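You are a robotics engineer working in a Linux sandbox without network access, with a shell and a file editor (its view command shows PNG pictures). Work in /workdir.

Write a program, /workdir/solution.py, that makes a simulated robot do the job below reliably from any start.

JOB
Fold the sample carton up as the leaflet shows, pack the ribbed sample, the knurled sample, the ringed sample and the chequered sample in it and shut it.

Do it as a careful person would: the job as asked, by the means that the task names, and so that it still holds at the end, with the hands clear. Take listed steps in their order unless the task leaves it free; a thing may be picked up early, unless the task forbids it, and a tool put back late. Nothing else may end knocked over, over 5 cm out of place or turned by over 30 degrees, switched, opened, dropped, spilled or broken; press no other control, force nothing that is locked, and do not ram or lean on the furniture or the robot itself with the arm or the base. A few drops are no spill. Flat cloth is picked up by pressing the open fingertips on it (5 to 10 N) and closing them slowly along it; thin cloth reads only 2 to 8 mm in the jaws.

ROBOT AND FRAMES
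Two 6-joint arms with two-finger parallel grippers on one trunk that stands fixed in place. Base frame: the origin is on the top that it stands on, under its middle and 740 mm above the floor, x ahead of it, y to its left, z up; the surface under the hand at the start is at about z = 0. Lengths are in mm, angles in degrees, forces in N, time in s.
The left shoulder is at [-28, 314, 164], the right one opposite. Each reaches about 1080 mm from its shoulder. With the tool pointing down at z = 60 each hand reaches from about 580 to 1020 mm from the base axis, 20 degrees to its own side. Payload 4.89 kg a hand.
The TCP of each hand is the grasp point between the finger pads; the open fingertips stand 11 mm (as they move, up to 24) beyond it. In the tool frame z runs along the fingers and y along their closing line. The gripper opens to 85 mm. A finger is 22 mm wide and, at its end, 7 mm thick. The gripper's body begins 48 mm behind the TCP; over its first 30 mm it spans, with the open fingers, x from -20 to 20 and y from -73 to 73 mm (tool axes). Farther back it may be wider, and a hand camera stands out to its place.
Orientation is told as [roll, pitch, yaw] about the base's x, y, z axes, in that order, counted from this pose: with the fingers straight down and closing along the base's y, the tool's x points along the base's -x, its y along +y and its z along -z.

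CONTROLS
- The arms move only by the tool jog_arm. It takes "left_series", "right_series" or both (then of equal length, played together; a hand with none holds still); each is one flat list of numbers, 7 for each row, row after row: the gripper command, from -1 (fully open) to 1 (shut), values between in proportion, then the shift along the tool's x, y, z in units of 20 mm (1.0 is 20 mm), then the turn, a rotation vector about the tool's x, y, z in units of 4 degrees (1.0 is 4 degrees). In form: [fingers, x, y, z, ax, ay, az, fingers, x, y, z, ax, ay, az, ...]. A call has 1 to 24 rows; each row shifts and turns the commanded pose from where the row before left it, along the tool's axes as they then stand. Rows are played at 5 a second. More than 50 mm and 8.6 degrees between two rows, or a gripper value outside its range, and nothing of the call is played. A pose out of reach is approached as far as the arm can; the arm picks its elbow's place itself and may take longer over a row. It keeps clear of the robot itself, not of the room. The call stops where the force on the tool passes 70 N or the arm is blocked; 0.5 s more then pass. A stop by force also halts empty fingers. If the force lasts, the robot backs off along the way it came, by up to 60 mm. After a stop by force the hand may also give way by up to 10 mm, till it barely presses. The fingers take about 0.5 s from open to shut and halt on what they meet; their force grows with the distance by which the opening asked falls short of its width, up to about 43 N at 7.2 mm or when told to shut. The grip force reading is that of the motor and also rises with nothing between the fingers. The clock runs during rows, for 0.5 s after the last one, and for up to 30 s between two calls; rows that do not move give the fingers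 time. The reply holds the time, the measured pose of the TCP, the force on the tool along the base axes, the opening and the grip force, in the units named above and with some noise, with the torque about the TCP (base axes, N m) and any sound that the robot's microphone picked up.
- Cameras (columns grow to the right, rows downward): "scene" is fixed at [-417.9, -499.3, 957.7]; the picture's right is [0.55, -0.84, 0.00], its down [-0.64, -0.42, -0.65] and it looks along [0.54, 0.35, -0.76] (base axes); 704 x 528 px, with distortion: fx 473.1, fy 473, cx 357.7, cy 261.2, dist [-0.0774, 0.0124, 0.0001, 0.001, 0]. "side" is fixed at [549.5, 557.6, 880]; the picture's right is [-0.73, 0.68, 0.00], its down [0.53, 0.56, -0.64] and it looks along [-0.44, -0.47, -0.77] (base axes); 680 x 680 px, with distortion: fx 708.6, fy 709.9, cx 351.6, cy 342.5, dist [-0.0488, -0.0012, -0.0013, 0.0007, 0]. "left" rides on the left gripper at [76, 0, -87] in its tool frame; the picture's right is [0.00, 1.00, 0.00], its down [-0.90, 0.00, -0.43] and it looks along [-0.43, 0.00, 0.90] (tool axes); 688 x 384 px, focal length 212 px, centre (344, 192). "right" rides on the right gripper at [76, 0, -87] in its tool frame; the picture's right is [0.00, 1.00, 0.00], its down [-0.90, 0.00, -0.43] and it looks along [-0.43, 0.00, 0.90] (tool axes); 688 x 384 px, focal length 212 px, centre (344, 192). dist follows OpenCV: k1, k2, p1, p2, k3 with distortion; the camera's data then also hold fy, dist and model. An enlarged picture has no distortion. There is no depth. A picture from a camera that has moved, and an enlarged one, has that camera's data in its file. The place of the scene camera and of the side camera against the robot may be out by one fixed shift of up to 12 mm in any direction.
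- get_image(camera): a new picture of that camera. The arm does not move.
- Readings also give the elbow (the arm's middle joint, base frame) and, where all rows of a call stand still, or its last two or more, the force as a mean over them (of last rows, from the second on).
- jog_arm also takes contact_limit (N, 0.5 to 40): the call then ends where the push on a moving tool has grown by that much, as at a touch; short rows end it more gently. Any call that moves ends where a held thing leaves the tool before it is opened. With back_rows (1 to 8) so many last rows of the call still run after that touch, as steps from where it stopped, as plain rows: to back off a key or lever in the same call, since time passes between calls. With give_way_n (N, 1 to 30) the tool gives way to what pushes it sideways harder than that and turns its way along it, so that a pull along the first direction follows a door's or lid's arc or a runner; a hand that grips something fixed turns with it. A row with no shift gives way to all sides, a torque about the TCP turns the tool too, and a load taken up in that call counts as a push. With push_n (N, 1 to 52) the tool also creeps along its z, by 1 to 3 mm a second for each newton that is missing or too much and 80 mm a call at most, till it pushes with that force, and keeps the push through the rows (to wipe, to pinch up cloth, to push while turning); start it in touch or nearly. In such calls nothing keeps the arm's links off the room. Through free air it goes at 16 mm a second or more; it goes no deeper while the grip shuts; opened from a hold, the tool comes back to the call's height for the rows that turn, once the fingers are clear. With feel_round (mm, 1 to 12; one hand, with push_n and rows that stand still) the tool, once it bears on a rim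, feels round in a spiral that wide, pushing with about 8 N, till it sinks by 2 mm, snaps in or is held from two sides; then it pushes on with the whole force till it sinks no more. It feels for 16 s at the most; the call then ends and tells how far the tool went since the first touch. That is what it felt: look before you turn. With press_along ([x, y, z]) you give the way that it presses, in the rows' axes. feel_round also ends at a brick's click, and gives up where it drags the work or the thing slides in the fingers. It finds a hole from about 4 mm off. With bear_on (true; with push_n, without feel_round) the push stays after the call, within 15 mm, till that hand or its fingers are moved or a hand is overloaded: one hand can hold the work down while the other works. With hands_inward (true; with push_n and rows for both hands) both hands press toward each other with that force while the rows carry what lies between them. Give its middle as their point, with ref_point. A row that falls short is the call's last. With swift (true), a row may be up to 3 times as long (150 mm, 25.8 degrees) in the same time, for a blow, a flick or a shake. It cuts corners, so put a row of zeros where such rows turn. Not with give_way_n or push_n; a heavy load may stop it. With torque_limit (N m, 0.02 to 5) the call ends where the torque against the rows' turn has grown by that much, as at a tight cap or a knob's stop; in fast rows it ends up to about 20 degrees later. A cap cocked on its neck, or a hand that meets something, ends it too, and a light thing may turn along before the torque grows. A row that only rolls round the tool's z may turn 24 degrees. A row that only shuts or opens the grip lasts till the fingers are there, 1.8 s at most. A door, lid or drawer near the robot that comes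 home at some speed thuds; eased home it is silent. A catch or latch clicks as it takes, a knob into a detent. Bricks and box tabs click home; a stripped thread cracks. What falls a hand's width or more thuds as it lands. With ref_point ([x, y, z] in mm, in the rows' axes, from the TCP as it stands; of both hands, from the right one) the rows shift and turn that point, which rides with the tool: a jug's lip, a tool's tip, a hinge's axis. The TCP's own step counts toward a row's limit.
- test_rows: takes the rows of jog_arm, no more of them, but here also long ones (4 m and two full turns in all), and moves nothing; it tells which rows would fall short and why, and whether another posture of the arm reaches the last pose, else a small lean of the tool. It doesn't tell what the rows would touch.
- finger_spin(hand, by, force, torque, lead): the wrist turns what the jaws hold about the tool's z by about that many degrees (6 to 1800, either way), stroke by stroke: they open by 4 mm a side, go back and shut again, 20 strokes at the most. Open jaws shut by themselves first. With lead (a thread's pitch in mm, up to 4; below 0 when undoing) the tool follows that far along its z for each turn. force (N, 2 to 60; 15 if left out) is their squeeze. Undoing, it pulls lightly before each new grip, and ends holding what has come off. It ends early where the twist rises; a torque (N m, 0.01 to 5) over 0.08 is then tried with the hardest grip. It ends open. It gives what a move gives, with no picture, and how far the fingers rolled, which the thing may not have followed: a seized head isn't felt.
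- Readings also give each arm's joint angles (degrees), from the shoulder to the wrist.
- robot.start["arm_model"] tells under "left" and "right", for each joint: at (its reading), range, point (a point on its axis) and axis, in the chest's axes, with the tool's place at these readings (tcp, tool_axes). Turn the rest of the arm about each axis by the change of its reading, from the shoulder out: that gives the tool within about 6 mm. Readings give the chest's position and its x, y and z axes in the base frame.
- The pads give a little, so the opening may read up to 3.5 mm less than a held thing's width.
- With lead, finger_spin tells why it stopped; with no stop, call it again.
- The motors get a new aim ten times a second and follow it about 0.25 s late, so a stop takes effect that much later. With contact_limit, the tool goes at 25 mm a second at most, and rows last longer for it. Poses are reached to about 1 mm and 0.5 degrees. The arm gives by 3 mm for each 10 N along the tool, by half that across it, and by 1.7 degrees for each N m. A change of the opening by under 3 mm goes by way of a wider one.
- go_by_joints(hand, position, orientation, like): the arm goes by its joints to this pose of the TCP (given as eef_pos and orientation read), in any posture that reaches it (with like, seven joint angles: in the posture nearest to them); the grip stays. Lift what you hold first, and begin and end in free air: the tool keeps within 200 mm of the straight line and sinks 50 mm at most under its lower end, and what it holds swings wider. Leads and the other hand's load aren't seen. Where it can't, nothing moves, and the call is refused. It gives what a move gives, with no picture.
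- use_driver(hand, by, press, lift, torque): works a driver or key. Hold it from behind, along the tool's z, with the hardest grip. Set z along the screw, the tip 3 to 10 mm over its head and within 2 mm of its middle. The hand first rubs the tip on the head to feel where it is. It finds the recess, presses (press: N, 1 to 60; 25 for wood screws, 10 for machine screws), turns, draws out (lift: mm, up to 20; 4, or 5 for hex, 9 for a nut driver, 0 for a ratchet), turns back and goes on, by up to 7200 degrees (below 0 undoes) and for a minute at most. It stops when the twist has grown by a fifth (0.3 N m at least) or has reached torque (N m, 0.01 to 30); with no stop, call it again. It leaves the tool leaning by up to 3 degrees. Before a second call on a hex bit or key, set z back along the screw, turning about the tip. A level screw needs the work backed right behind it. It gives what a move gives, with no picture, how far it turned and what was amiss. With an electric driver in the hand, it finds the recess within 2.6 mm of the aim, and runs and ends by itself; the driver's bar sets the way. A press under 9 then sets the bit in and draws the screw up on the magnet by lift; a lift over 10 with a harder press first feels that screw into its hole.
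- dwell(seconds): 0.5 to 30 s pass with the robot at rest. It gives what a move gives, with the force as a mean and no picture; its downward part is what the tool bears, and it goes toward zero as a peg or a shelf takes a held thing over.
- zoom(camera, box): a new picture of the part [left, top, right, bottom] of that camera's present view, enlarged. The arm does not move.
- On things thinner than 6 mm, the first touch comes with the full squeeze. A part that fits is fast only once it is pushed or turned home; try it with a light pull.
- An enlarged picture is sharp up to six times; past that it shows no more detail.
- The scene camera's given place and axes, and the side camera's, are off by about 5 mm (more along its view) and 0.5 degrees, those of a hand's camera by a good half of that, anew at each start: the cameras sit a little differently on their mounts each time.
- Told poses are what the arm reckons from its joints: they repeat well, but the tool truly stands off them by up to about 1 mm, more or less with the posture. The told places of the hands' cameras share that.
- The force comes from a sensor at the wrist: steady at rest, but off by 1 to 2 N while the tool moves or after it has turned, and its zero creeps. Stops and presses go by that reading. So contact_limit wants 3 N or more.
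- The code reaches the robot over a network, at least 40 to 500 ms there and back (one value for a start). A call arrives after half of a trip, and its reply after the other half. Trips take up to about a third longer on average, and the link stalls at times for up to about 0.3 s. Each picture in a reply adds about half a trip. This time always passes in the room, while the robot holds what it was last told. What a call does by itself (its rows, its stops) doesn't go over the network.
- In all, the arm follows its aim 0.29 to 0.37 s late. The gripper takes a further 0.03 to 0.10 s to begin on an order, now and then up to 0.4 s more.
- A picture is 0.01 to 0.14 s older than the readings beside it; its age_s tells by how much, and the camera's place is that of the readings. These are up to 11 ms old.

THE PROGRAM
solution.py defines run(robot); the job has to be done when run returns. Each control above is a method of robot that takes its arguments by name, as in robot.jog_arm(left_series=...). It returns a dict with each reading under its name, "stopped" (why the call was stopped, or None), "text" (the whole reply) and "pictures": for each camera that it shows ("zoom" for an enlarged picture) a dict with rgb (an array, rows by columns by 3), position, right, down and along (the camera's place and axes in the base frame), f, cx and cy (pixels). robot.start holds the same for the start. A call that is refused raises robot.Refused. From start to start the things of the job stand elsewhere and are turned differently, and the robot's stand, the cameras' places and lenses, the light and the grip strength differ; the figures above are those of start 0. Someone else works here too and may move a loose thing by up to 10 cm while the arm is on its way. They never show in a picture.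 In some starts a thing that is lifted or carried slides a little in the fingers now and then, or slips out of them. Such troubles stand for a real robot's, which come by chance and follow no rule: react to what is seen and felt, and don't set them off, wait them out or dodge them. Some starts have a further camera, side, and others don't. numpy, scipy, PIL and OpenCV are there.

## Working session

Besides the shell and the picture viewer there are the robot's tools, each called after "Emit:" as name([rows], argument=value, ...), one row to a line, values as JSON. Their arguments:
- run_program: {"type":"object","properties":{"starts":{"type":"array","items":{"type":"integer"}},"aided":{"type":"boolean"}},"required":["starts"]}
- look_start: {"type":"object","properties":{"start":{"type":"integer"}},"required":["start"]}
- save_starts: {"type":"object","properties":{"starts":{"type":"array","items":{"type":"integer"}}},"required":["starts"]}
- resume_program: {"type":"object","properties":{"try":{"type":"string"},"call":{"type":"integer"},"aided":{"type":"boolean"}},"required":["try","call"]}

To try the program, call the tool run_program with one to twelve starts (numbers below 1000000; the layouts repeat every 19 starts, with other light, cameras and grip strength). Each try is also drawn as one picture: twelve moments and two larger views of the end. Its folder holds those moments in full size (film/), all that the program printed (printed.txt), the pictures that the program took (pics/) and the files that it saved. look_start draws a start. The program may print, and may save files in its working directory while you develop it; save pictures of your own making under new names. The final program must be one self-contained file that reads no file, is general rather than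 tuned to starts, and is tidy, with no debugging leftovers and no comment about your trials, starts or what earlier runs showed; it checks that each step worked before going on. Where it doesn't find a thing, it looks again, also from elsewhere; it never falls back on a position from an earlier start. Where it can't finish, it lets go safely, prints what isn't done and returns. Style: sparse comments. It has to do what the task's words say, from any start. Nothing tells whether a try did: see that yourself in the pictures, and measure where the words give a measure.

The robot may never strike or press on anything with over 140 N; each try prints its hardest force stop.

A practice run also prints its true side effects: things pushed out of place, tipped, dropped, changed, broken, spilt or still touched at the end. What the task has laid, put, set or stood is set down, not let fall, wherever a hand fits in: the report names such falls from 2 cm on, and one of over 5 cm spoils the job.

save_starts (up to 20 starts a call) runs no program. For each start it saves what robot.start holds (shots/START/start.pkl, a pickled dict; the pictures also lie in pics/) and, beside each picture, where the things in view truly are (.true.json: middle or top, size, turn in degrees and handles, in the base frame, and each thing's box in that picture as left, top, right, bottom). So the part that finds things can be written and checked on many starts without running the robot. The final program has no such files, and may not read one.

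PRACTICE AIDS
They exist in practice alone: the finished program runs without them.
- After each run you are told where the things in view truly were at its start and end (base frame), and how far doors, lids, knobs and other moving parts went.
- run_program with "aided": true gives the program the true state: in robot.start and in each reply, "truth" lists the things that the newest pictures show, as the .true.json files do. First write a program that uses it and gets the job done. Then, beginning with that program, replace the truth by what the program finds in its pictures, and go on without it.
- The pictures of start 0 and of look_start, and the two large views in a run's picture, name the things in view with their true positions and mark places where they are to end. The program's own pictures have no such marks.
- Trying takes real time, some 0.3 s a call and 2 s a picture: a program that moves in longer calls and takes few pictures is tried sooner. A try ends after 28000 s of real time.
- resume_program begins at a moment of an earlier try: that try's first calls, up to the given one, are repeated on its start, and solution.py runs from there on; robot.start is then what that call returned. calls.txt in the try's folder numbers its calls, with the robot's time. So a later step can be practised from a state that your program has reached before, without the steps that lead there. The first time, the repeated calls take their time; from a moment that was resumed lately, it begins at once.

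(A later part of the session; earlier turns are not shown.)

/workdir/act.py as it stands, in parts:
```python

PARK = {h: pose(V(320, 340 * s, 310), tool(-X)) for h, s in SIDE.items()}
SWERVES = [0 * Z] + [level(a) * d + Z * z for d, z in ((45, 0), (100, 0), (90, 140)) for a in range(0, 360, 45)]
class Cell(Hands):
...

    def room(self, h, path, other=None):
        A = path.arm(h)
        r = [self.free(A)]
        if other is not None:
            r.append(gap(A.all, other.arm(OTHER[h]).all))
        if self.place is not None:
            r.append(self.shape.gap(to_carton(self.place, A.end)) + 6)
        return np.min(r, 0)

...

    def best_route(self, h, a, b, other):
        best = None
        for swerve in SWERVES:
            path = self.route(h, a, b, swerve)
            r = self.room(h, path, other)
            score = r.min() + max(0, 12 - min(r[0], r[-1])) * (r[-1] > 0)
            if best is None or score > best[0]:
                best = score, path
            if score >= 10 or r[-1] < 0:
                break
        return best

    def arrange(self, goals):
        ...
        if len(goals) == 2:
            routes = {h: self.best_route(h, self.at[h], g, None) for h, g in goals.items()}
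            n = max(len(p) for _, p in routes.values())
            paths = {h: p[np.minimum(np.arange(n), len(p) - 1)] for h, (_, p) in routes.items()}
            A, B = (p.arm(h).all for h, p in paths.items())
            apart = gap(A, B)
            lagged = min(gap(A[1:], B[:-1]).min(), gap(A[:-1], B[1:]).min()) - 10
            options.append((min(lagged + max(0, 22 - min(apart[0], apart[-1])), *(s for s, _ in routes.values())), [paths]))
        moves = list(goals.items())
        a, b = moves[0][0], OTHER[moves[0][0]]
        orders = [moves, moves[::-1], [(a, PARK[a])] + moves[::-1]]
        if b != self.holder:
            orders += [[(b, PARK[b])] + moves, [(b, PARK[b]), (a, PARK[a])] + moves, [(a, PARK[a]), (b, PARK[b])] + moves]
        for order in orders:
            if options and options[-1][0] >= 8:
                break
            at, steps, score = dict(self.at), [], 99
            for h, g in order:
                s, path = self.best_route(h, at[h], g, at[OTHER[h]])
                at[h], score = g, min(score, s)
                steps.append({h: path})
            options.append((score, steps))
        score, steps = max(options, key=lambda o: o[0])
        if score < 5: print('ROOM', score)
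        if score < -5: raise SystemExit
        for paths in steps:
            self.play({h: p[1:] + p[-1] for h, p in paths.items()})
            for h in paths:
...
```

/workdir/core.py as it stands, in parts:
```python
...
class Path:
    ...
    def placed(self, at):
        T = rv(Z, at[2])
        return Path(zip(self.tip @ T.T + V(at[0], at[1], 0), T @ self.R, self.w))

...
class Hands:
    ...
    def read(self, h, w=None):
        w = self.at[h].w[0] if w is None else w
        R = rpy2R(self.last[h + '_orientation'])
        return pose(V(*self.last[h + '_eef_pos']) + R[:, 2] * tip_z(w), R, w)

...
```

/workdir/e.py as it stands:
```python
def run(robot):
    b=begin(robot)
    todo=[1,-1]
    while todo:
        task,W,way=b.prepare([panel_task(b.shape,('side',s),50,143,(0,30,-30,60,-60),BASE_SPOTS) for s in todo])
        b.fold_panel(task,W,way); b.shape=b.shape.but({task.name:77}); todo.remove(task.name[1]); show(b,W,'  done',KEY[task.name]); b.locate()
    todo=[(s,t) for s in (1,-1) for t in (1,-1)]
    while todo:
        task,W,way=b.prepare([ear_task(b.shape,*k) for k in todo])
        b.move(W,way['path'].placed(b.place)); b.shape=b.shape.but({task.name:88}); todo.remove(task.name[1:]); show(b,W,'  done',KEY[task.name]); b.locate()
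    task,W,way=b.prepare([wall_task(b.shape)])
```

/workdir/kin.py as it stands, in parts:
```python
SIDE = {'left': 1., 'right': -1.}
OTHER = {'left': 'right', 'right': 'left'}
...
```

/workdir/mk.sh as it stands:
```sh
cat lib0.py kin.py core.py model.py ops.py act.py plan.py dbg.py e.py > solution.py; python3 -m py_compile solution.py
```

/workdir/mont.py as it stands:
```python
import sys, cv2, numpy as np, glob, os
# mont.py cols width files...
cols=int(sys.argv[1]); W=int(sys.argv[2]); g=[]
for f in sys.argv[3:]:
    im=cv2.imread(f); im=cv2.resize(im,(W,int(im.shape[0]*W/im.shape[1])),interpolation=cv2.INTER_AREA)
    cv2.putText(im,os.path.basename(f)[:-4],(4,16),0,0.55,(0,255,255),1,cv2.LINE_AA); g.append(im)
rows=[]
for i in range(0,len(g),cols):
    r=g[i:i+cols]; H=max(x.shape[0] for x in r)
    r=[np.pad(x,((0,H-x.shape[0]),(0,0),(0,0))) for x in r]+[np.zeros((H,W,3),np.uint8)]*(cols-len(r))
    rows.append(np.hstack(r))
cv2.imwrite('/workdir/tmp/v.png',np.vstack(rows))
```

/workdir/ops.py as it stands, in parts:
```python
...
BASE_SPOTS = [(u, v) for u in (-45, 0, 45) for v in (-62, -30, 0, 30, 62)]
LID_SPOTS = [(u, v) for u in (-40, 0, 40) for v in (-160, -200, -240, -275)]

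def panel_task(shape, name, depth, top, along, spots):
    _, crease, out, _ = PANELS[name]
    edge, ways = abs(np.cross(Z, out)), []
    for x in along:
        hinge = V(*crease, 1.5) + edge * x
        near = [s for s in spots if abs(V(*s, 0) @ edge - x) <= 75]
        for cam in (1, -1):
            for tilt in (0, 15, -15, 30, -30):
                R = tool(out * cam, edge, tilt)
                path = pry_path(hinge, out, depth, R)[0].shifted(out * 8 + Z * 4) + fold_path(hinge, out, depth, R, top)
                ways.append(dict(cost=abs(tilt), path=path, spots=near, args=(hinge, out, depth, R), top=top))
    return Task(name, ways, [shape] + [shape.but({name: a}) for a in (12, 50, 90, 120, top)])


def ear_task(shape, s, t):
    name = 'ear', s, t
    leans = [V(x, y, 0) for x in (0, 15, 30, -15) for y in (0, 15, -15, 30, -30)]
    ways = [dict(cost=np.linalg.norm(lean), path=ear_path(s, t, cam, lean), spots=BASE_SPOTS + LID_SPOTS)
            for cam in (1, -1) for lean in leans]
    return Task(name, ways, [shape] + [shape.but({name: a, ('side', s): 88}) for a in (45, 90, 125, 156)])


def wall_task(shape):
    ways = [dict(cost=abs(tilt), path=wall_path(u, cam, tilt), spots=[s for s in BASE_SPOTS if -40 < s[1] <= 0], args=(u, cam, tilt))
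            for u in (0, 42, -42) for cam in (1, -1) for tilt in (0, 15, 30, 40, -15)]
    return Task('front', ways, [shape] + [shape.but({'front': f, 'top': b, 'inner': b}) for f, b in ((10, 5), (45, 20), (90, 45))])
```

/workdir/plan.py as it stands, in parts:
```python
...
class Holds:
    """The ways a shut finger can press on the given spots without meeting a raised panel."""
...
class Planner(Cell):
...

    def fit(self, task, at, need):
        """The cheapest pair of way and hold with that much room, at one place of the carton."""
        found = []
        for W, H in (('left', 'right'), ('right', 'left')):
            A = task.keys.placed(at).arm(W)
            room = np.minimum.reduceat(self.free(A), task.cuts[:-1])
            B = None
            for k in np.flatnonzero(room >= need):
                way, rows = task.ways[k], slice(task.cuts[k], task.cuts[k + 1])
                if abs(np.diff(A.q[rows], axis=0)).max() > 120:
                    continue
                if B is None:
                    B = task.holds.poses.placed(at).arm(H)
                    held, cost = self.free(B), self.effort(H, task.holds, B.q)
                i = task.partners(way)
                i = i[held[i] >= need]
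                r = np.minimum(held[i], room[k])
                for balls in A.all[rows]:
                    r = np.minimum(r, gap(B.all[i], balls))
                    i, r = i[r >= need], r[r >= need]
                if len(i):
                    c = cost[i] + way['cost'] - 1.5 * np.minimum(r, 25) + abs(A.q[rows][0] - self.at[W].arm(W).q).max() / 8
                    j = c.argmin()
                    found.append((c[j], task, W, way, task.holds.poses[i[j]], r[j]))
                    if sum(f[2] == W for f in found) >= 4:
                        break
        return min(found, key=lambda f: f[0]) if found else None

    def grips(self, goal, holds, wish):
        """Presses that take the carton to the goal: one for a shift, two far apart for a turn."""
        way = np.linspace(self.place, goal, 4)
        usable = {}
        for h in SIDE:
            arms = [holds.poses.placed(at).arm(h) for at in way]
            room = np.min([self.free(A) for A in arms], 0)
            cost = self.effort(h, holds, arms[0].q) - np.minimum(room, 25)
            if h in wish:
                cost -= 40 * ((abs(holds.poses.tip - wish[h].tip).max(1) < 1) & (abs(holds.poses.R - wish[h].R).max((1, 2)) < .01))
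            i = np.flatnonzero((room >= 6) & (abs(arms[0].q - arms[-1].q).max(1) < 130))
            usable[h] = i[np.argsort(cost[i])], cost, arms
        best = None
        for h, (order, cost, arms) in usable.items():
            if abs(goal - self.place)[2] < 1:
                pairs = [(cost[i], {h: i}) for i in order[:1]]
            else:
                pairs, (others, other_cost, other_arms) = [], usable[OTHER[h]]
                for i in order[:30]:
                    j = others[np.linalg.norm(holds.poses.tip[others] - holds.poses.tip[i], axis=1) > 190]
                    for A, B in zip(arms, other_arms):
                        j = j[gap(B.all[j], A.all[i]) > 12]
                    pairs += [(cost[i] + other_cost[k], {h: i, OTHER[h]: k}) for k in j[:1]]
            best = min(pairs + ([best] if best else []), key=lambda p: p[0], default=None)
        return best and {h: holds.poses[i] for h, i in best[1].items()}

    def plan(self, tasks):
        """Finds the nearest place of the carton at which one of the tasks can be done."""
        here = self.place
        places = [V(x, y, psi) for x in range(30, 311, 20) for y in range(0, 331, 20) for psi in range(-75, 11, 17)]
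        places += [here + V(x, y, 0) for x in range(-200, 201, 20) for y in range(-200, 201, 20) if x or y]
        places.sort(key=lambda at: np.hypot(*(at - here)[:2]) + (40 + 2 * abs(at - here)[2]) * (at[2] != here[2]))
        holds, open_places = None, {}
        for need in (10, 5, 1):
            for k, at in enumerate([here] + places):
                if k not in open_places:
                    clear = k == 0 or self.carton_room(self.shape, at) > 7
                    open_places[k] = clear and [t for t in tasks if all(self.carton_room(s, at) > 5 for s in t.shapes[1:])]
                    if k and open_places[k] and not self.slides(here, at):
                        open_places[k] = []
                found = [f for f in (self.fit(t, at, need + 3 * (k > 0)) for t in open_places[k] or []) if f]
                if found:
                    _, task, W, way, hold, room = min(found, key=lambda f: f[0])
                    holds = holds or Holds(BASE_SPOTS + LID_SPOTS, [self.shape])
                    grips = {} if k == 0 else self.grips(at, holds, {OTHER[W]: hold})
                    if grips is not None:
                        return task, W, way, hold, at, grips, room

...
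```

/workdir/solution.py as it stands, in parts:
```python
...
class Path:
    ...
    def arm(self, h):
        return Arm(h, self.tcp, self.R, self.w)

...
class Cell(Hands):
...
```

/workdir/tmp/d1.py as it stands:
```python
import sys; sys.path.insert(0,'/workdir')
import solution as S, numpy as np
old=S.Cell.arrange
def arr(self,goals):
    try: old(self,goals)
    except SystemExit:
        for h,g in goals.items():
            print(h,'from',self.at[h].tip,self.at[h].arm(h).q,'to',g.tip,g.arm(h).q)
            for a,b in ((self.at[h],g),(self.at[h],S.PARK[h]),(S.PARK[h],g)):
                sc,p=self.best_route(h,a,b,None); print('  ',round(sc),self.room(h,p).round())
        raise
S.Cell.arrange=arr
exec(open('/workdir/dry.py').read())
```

```bash
cd /workdir && python3 - <<'EOF'
s=open('plan.py').read()
s=s.replace("""                    j = c.argmin()
""","""                    c += np.clip((B.hand[i, -4, 1] - A.hand[rows, -4, 1].min()) * SIDE[W] + 40, 0, 250) / 2
                    j = c.argmin()
""")
s=s.replace("""        return min(found, key=lambda f: f[0]) if found else None
""","""        for f in sorted(found, key=lambda f: f[0])[:3]:
            if self.reachable({f[2]: f[3]['path'][0].placed(at), OTHER[f[2]]: f[4].placed(at)}):
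                return f

    def reachable(self, goals):
        for a, b in (('left', 'right'), ('right', 'left')):
            if all(self.best_route(h, PARK[h], goals[h], other, False)[0] > 4 for h, other in ((a, PARK[b]), (b, goals[a]))):
                return True
        return False
""")
s=s.replace("""pairs += [(cost[i] + other_cost[k], {h: i, OTHER[h]: k}) for k in j[:1]]""","""j = j[(arms[0].hand[i, -4, 1] - other_arms[0].hand[j, -4, 1]) * SIDE[h] > -20]
                    pairs += [(cost[i] + other_cost[k], {h: i, OTHER[h]: k}) for k in j[:1]]""")
s=s.replace("Holds(BASE_SPOTS + LID_SPOTS, [self.shape])","Holds(flat_spots(self.shape), [self.shape])")
open('plan.py','w').write(s)
s=open('act.py').read()
s=s.replace("def room(self, h, path, other=None):","def room(self, h, path, other=None, carton=True):").replace("if self.place is not None:","if carton and self.place is not None:")
s=s.replace("def best_route(self, h, a, b, other):","def best_route(self, h, a, b, other, carton=True):").replace("r = self.room(h, path, other)","r = self.room(h, path, other, carton)")
open('act.py','w').write(s)
s=open('ops.py').read()
s=s.replace("spots=BASE_SPOTS + LID_SPOTS)","spots=flat_spots(shape))")
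s=s.replace("def panel_task","""def flat_spots(shape):
    front = [(u, v) for u in (-50, 0, 50) for v in (115, 172)]
    return BASE_SPOTS + LID_SPOTS + ([] if 'inner' in shape.raised else front)


def panel_task""")
open('ops.py','w').write(s)
EOF
sh mk.sh; export OMP_NUM_THREADS=1 OPENBLAS_NUM_THREADS=1; time python3 dry.py 6 | grep -E "plan|ROOM"
```

```text
plan ('side', -1) left [190. 164.  -1.] cost 0 room 33 ['right'] t 0
plan ('side', -1) left [190. 164.  -1.] cost 0 room 33 [] t 16
plan ('side', 1) left [170. 164.  -1.] cost 0 room 20 ['right'] t 52
plan ('side', 1) left [170. 164.  -1.] cost 0 room 20 [] t 63
plan ('ear', 1, -1) left [170. 164.  -1.] cost 0 room 27 [] t 96
plan ('ear', 1, 1) left [170. 164.  -1.] cost 34 room 29 [] t 118
plan ('ear', -1, -1) left [210. 184.  -1.] cost 21 room 17 ['right'] t 138
plan ('ear', -1, -1) left [210. 184.  -1.] cost 0 room 10 [] t 147
plan ('ear', -1, 1) right [130. 160. -58.] cost 0 room 24 ['right', 'left'] t 165
plan ('ear', -1, 1) right [130. 160. -58.] cost 0 room 24 [] t 180
ROOM -14.350944519042969
real	0m39.026s
user	0m35.509s
sys	0m0.572s
```

```bash
cd /workdir && export OMP_NUM_THREADS=1 OPENBLAS_NUM_THREADS=1; python3 tmp/d1.py 6 | grep -A12 -E "ROOM"
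```

```text
ROOM -14.350944519042969
right from [[ 80.7 182.3   2. ]] [[ 75.2  28.5 104.9 133.4  90.   43.2]] to [[193.2 309.8  62. ]] [[  69.2   40.1   74.7  114.7   90.  -142.8]]
   13 [13. 39. 58. 56. 54. 52. 51. 49. 48. 47. 47. 46. 46. 45. 45. 45. 44. 43. 43. 43. 43. 43. 43. 43. 44. 44. 45. 46. 46. 45. 26.]
   13 [13. 39. 58. 79. 79. 79. 79. 79. 79. 79. 79. 79. 79. 79. 79. 79. 79. 79. 79. 79. 79. 79. 79. 79. 79. 79.]
   26 [79. 79. 79. 79. 79. 79. 79. 77. 76. 75. 74. 73. 73. 73. 73. 74. 75. 76. 77. 79. 79. 79. 79. 79. 79. 79. 79. 79. 79. 79. 79. 79. 79. 79. 79. 79. 79. 75. 55. 45. 26.]
left from [[302.4 208.7   5.2]] [[ 28.9   0.8 143.7 140.4 104.4 -28.6]] to [[-60.8  87.9   7.7]] [[103.7  10.2 156.5 188.7 111.  -48.4]]
   13 [22. 50. 52. 51. 50. 45. 37. 35. 39. 41. 41. 42. 41. 41. 40. 35. 21. 13. 13. 23. 20. 22. 29. 33. 32. 32. 25.]
   22 [22. 50. 52. 55. 58. 61. 64. 68. 71. 72. 74. 75. 76. 78. 79. 79.]
   12 [79. 79. 78. 77. 76. 74. 73. 70. 66. 63. 61. 58. 56. 53. 51. 49. 46. 22. 12. 20. 29. 32. 32. 25.]
```

```bash
cd /workdir && python3 - <<'EOF'
s=open('plan.py').read()
s=s.replace("def fit(self, task, at, need):","def fit(self, task, at, need, cross):")
s=s.replace("""                i = i[held[i] >= need]
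""","""                crossed = (B.hand[:, -4, 1] - A.hand[rows, -4, 1].mean()) * SIDE[W]
                i = i[(held[i] >= need) & (crossed[i] < cross)]
""")
s=s.replace("c += np.clip((B.hand[i, -4, 1] - A.hand[rows, -4, 1].min()) * SIDE[W] + 40, 0, 250) / 2","c += np.clip(crossed[i] + 60, 0, 250) / 3")
s=s.replace("for need in (10, 5, 1):","for need, cross in ((10, 50), (5, 120), (1, 500)):").replace("need + 3 * (k > 0))","need + 3 * (k > 0), cross - 10 * (k > 0))")
open('plan.py','w').write(s)
s=open('act.py').read()
i=s.index("        moves = list(goals.items())"); j=s.index("        for order in orders:")
s=s[:i]+'''        moves, known = list(goals.items()), {}
        rests = [[], ['left'], ['right'], ['left', 'right'], ['right', 'left']]
        orders = [[(h, PARK[h]) for h in rest] + moves[::k] for rest in rests if self.holder not in rest for k in (1, -1)]
'''+s[j:]
s=s.replace("""                s, path = self.best_route(h, at[h], g, at[OTHER[h]])
""","""                key = id(at[h]), id(g), id(at[OTHER[h]])
                s, path = known[key] = known.get(key) or self.best_route(h, at[h], g, at[OTHER[h]])
""")
open('act.py','w').write(s)
EOF
sh mk.sh; export OMP_NUM_THREADS=1 OPENBLAS_NUM_THREADS=1; time python3 dry.py 6 | grep -E "plan|ROOM"
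```

```text
plan ('side', -1) left [190. 164.  -1.] cost 0 room 33 ['right'] t 0
plan ('side', -1) left [190. 164.  -1.] cost 0 room 33 [] t 16
plan ('side', 1) left [170. 164.  -1.] cost 0 room 20 ['right'] t 52
plan ('side', 1) left [170. 164.  -1.] cost 0 room 20 [] t 63
plan ('ear', 1, -1) left [170. 164.  -1.] cost 0 room 27 [] t 96
plan ('ear', 1, 1) left [170. 164.  -1.] cost 34 room 29 [] t 118
plan ('ear', -1, -1) left [210. 184.  -1.] cost 21 room 17 ['right'] t 138
plan ('ear', -1, -1) left [210. 184.  -1.] cost 0 room 10 [] t 147
plan ('ear', -1, 1) right [130. 160. -58.] cost 34 room 21 ['right', 'left'] t 165
plan ('ear', -1, 1) right [130. 160. -58.] cost 34 room 21 [] t 180
ROOM -11.537368774414062
real	0m29.213s
user	0m26.416s
sys	0m0.959s
```

```bash
cd /workdir && export OMP_NUM_THREADS=1 OPENBLAS_NUM_THREADS=1; cat > tmp/d1.py <<'EOF'
import sys; sys.path.insert(0,'/workdir')
import solution as S, numpy as np
old=S.Cell.arrange
def arr(self,goals):
    try: old(self,goals)
    except SystemExit:
        print('holder',self.holder)
        for h,g in goals.items():
            o=S.OTHER[h]
            print(h,'from',self.at[h].tip,self.at[h].arm(h).q,'to',g.tip,g.arm(h).q)
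            for a,b,c in ((self.at[h],S.PARK[h],self.at[o]),(S.PARK[h],g,S.PARK[o]),(S.PARK[h],g,goals.get(o,self.at[o]))):
                sc,p=self.best_route(h,a,b,c); print('  ',round(sc),self.room(h,p,c).round()[-14:])
        raise
S.Cell.arrange=arr
exec(open('/workdir/dry.py').read())
EOF
python3 tmp/d1.py 6 | grep -A12 -E "ROOM"
```

```text
ROOM -11.537368774414062
holder None
right from [[ 80.7 182.3   2. ]] [[ 75.2  28.5 104.9 133.4  90.   43.2]] to [[197.7 312.6  62. ]] [[  72.4   37.2   84.6  133.3   99.7 -140.5]]
   -14 [79. 79. 79. 79. 79. 79. 79. 79. 79. 79. 79. 79. 79. 79.]
   -41 [ 71.  71.  71.  71.  70.  58.  47.  46.  51.  47.  21.  -7. -33. -41.]
   26 [71. 71. 71. 71. 70. 70. 70. 70. 69. 69. 69. 54. 29. 26.]
left from [[302.4 208.7   5.2]] [[ 28.9   0.8 143.7 140.4 104.4 -28.6]] to [[-60.8  87.9   7.7]] [[103.7  10.2 156.5 188.7 111.  -48.4]]
   -12 [ 40.  33.  25.  17.  10.   4.  -2.  -6.  -9. -11. -12. -11.  -8.  -8.]
   12 [61. 58. 56. 53. 51. 49. 46. 22. 12. 20. 29. 32. 32. 25.]
   12 [ 32.  13. -17. -36. -38. -18. -13.  -8. -11.  -8.   3.  20.  32.  25.]
```

```bash
cd /workdir && sed -i 's/V(320, 340 \* s, 310)/V(400, 540 * s, 310)/' act.py && sh mk.sh; export OMP_NUM_THREADS=1 OPENBLAS_NUM_THREADS=1; (python3 dry.py 6 > tmp/a.txt & python3 dry.py 13 > tmp/b.txt; wait); grep -hE "plan|ROOM|Err" tmp/a.txt tmp/b.txt
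```

```text
plan ('side', -1) left [190. 164.  -1.] cost 0 room 33 ['right'] t 0
plan ('side', -1) left [190. 164.  -1.] cost 0 room 33 [] t 16
plan ('side', 1) left [170. 164.  -1.] cost 0 room 20 ['right'] t 52
plan ('side', 1) left [170. 164.  -1.] cost 0 room 20 [] t 63
plan ('ear', 1, -1) left [170. 164.  -1.] cost 0 room 27 [] t 96
plan ('ear', 1, 1) left [170. 164.  -1.] cost 34 room 29 [] t 118
plan ('ear', -1, -1) left [210. 184.  -1.] cost 21 room 17 ['right'] t 138
plan ('ear', -1, -1) left [210. 184.  -1.] cost 0 room 10 [] t 147
plan ('ear', -1, 1) right [130. 160. -58.] cost 34 room 21 ['right', 'left'] t 165
plan ('ear', -1, 1) right [130. 160. -58.] cost 34 room 21 [] t 180
ROOM -9.556983947753906
plan ('side', 1) right [ 37. 165.  -8.] cost 0 room 40 [] t 0
plan ('side', -1) left [ 37. 185.  -8.] cost 0 room 20 ['right'] t 38
plan ('side', -1) left [ 37. 185.  -8.] cost 0 room 20 [] t 49
plan ('ear', 1, 1) right [ 37. 185.  -8.] cost 34 room 15 [] t 80
plan ('ear', 1, -1) right [ 37. 205.  -8.] cost 21 room 13 ['left'] t 104
plan ('ear', 1, -1) right [ 37. 205.  -8.] cost 21 room 13 [] t 112
plan ('ear', -1, -1) left [ 37. 225.  -8.] cost 15 room 20 ['right'] t 136
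ROOM 3.8914337158203125
plan ('ear', -1, -1) left [ 37. 225.  -8.] cost 15 room 20 [] t 148Traceback (most recent call last):
  File "/workdir/dry.py", line 26, in <module>
    import os; f=Fake(int(sys.argv[1])); os.chdir('tmp'); S.run(f)
                                                          ~~~~~^^^
  File "/workdir/solution.py", line 814, in run
    task,W,way=b.prepare([ear_task(b.shape,*k) for k in todo])
               ~~~~~~~~~^^^^^^^^^^^^^^^^^^^^^^^^^^^^^^^^^^^^^^
  File "/workdir/solution.py", line 755, in prepare
    task, W, way, hold, at, grips, room = self.plan(tasks)
    ^^^^^^^^^^^^^^^^^^^^^^^^^^^^^^^^^^^
TypeError: cannot unpack non-iterable NoneType object
```

```bash
cd /workdir; export OMP_NUM_THREADS=1 OPENBLAS_NUM_THREADS=1; (python3 dry.py 1 > tmp/a.txt & python3 tmp/d1.py 6 > tmp/b.txt; wait); grep -hE "plan|ROOM|Err" tmp/a.txt; grep -A12 ROOM tmp/b.txt
```

```text
plan ('side', 1) left [167. 182. -30.] cost 0 room 24 [] t 0
plan ('side', -1) left [167. 182. -30.] cost 15 room 24 [] t 40
plan ('ear', 1, -1) right [167. 182. -30.] cost 15 room 25 [] t 77
plan ('ear', 1, 1) left [167. 182. -30.] cost 0 room 20 [] t 99
plan ('ear', -1, -1) left [167. 182. -30.] cost 0 room 11 [] t 121
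plan ('ear', -1, 1) right [227. 122. -30.] cost 0 room 15 ['left'] t 140
plan ('ear', -1, 1) right [227. 122. -30.] cost 0 room 15 [] t 153
plan front left [227. 122. -30.] cost 0 room 30 [] t 173
ROOM -9.556983947753906
holder None
right from [[ 80.7 182.3   2. ]] [[ 75.2  28.5 104.9 133.4  90.   43.2]] to [[197.7 312.6  62. ]] [[  72.4   37.2   84.6  133.3   99.7 -140.5]]
   -24 [79. 79. 79. 79. 79. 79. 79. 79. 77. 76. 75. 75. 74. 74.]
   -73 [-28. -20. -13.  -2.   9.  24.  39.  57.  69.  41.   5. -32. -61. -73.]
   17 [28. 34. 40. 49. 57. 68. 69. 69. 69. 69. 68. 52. 29. 26.]
left from [[302.4 208.7   5.2]] [[ 28.9   0.8 143.7 140.4 104.4 -28.6]] to [[-60.8  87.9   7.7]] [[103.7  10.2 156.5 188.7 111.  -48.4]]
   -5 [ 18.  13.   3.  -6. -11. -11.  -6.  -4.  -9. -11.  -8.  -1.   7.   7.]
   19 [54. 53. 51. 50. 48. 46. 44. 24. 19. 20. 30. 32. 32. 25.]
   12 [  3. -31. -56. -64. -28. -43. -55. -66. -51. -27.  -3.  20.  32.  25.]
```

```bash
cd /workdir && cat >> e.py <<'EOF'
    print('way',way['args'],W)
EOF
sed -i "s/ways = \[dict(cost=abs(tilt), path=wall_path(u, cam, tilt),/ways = [dict(cost=abs(tilt), path=wall_path(u, cam, tilt)[0].shifted(Y * 8 + Z * 4) + wall_path(u, cam, tilt),/" ops.py; sh mk.sh
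```

```text
(no output)
```

Emit:
run_program(starts=[1], aided=true)

```text
start 1: the program ran to its end; ended at 400 s after 130 calls; force stops 10, the hardest at 104 N; side effects: backdrop cloth was pushed out of place; picture: runs/022_start1/film.png
truly, at the start (base frame, mm): sample carton middle [167.0, 182.0, 2.0], turned 150.0 degrees; ribbed sample middle [179.0, -278.0, 16.0], turned -75.0 degrees; sample carton inside top [166.0, 180.0, 3.0], turned 150.0 degrees; knurled sample middle [254.0, -263.0, 16.0], turned -80.0 degrees; ringed sample middle [328.0, -247.0, 16.0], turned -76.0 degrees; chequered sample middle [402.0, -231.0, 16.0], turned -80.0 degrees; sample carton leaflet middle [478.0, 69.0, 133.0], turned -104.0 degrees; sample carton left front ear middle [316.0, 227.0, 2.0], turned to -0.0 degrees (shut 90.0, open 0.0); sample carton left side middle [260.0, 129.0, 2.0], turned to -0.0 degrees (shut 90.0, open 0.0)
truly, at the end (base frame, mm): sample carton middle [146.0, 156.0, 2.0], turned -166.0 degrees; ribbed sample middle [179.0, -278.0, 16.0], turned -75.0 degrees; sample carton inside top [146.0, 155.0, 3.0], turned -166.0 degrees; knurled sample middle [254.0, -263.0, 16.0], turned -80.0 degrees; ringed sample middle [328.0, -247.0, 16.0], turned -76.0 degrees; chequered sample middle [402.0, -231.0, 16.0], turned -80.0 degrees; sample carton lid middle [199.0, -56.0, 2.0], turned to -0.0 degrees (shut 90.0, open 0.0); sample carton left side middle [249.0, 182.0, 2.0], turned to 0.2 degrees (shut 90.0, open 0.0); sample carton left lid wing middle [294.0, -36.0, 2.0], turned to 0.4 degrees (shut 90.0, open 0.0); sample carton lid flap middle [224.0, -156.0, 2.0], turned to 0.5 degrees (shut 90.0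, open 0.0); sample carton right lid wing middle [106.0, -83.0, 2.0], turned to 0.7 degrees (shut 90.0, open 0.0); sample carton back wall middle [173.0, 47.0, 2.0], turned to 0.0 degrees (shut 90.0, open 0.0); sample carton left back ear middle [277.0, 74.0, 2.0], turned to 0.7 degrees (shut 90.0, open 0.0); sample carton left front ear middle [222.0, 291.0, 2.0], turned to 0.9 degrees (shut 90.0, open 0.0); sample carton front wall middle [118.0, 265.0, 2.0], turned to 0.2 degrees (shut 90.0, open 0.0); sample carton right back ear middle [69.0, 22.0, 2.0], turned to 0.2 degrees (shut 90.0, open 0.0)
truly, parts that move: sample carton left front ear turns from 90 (shut) to 0 (open) degrees: -0 at the start, -0 to 1 on the way, 0.9 at the end; sample carton left side turns from 90 (shut) to 0 (open) degrees: -0 at the start, -0 to 0.6 on the way, 0.2 at the end; sample carton left back ear turns from 90 (shut) to 0 (open) degrees: 0 at the start, 0 to 1.3 on the way, 0.7 at the end; sample carton back wall turns from 90 (shut) to 0 (open) degrees: -0 at the start, -0.1 to 0.9 on the way, 0 at the end; sample carton left lid wing turns from 90 (shut) to 0 (open) degrees: 0 at the start, 0 to 0.4 on the way, 0.4 at the end; sample carton front wall turns from 90 (shut) to 0 (open) degrees: -0 at the start, -0.1 to 0.2 on the way, 0.2 at the end; sample carton wall top turns from 90 (shut) to 0 (open) degrees: 0 at the start, 0 to 0 on the way, 0 at the end; sample carton lid turns from 90 (shut) to 0 (open) degrees: 0 at the start, -0.6 to 0.3 on the way, -0 at the end
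, 1, 1) right [ 22. 183.  -8.] cost 34 room 15 ['left'] t 205
  slid {'left': array([ 2.3, 10.3, 19. ])}
  located [ 22. 223.  -8.] off [ 0. 40.  0.]
ROOM -1.8799591064453125
STOP stopped in row 12 (right hand): the force on the tool passed its limit at 78 N (the readings are from after the stop); the commanded pose is now the m
STOP stopped in row 2 (left hand): the arm was blocked (arm near the robot's body); the commanded pose is now the measured one
  done t235 F [ 3.6 -1.3 -1. ] w 44.0 ([-25.0, 232.0, 2.0], -175.0, 0) lfe=0 ls=0 
  located [-25. 232.   5.] off [-47.   9.  13.]
plan ('ear', -1, 1) right [250. 140. -24.] cost 0 room 14 ['left', 'right'] t 235
STOP stopped in row 5 (right hand): the force on the tool passed its limit at 85 N (the readings are from after the stop); the commanded pose is now the me
STOP stopped in row 3 (right hand): the force on the tool passed its limit at 95 N (the readings are from after the stop); the commanded pose is now the me
STOP stopped in row 3 (right hand): the force on the tool passed its limit at 97 N (the readings are from after the stop); the commanded pose is now the me
STOP stopped in row 3 (right hand): the force on the tool passed its limit at 100 N (the readings are from after the stop); the commanded pose is now the m
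STOP stopped in row 3 (right hand): the force on the tool passed its limit at 104 N (the readings are from after the stop); the commanded pose is now the m
STOP stopped in row 3 (right hand): the force on the tool passed its limit at 78 N (the readings are from after the stop); the commanded pose is now the me
  slid {'left': array([ 2.8, -0.8,  4.4]), 'right': array([  6.6, -11. ,   0.9])}
STOP stopped in row 1 (right hand): the held thing left the tool; the commanded pose is now the measured one
  located [-32. 229.  12.] off [-282.   89.   36.]
plan ('ear', -1, 1) right [250. 140. -24.] cost 0 room 14 ['left', 'right'] t 277
  slid {'left': array([-4.7,  5.5, 18.8]), 'right': array([-0.8,  1.5, -2.9])}
  located [-30. 228.  12.] off [-280.   88.   36.]
plan ('ear', -1, 1) right [250. 140. -24.] cost 0 room 14 ['left', 'right'] t 320
  slid {'left': array([-13.6,  -0.8,  -0.7]), 'right': array([-8.3,  2.1, 16.1])}
  located [106. 173.  28.] off [-144.   33.   52.]
plan ('ear', -1, 1) right [250. 140. -24.] cost 0 room 14 ['right', 'left'] t 368
  slid {'right': array([ 9.4,  1.5, 14.1]), 'left': array([-9.3, -2. , 17.8])}
  located [146. 156.  14.] off [-104.   16.   38.]
ROOM -200.0
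```

```bash
cd /workdir && head -24 runs/022_start1/printed.txt | cut -c1-220; head -12 runs/022_start1/calls.txt | tr '\n' ';'
```

```text
plan ('side', 1) left [167. 182. -30.] cost 0 room 24 [] t 0
STOP stopped in row 9 (left hand): the force on the tool passed its limit at 70 N (the readings are from after the stop); the commanded pose is now the mea
STOP stopped in row 3 (left hand): the force on the tool passed its limit at 78 N (the readings are from after the stop); the commanded pose is now the mea
STOP stopped in row 3 (left hand): the force on the tool passed its limit at 98 N (the readings are from after the stop); the commanded pose is now the mea
  bear dz -0.8 True felt 2.8 is [ 60.2 -21.5 138.9]
  pried t26 F [-0.2 -0.6  0.2] w 0.0 ([74.0, 230.0, 2.0], 167.0, 0) ls=-0 
  over t33 F [ 5.2 -2.4 16.9] w 0.0 ([72.0, 231.0, 2.0], 167.0, 0) ls=0 
  done t35 F [ 0.5  0.  -0.1] w 0.0 ([72.0, 231.0, 2.0], 167.0, 0) ls=0 
  located [ 72. 231. -13.] off [-95.  49.  17.]
plan ('side', -1) left [ 52. 191. -13.] cost 0 room 21 ['right'] t 35
  slid {'right': array([ 1.7,  4.1, 13.2])}
  located [ 44. 203. -12.] off [-8. 12.  1.]
plan ('side', -1) left [ 24. 203. -12.] cost 0 room 21 ['right'] t 46
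  slid {'right': array([ 5.3, -0.6, 14.6])}
  located [ 28. 204. -13.] off [ 4.  1. -1.]
plan ('side', -1) left [ 28. 204. -13.] cost 0 room 18 [] t 53
  bear dz -4.3 True felt 6.7 is [ 5.1 -1.7 -2.9]
  pried t76 F [0.8 1.2 3.6] w 0.0 ([8.0, 210.0, 2.0], 172.0, 0) rs=-6 
  over t83 F [-0.1  0.5  0. ] w 0.0 ([8.0, 210.0, 2.0], 172.0, 0) rs=-1 
  done t85 F [ 0.   0.2 -0.4] w 0.0 ([8.0, 211.0, 2.0], 172.0, 0) rs=-1 
  located [  8. 211.  -8.] off [-20.   7.   5.]
plan ('ear', 1, -1) right [ 28. 211.  -8.] cost 21 room 13 ['left'] t 85
  slid {'left': array([-8.1,  0.7, 13.8])}
  located [  9. 211.  -8.] off [-19.   0.   0.]
1 7.2 s jog_arm;2 9.9 s jog_arm;3 12.2 s jog_arm;4 14.5 s jog_arm;5 15.6 s jog_arm;6 16.6 s jog_arm;7 17.8 s jog_arm;8 18.9 s jog_arm;9 20.0 s jog_arm;10 21.1 s jog_arm;11 22.1 s jog_arm;12 25.7 s jog_arm;
```

```bash
cd /workdir && ls runs/022_start1/film | head -3; python3 mont.py 3 500 $(ls runs/022_start1/film/* | head -3)
```

```text
00_0s.png
01_20s.png
02_37s.png
```

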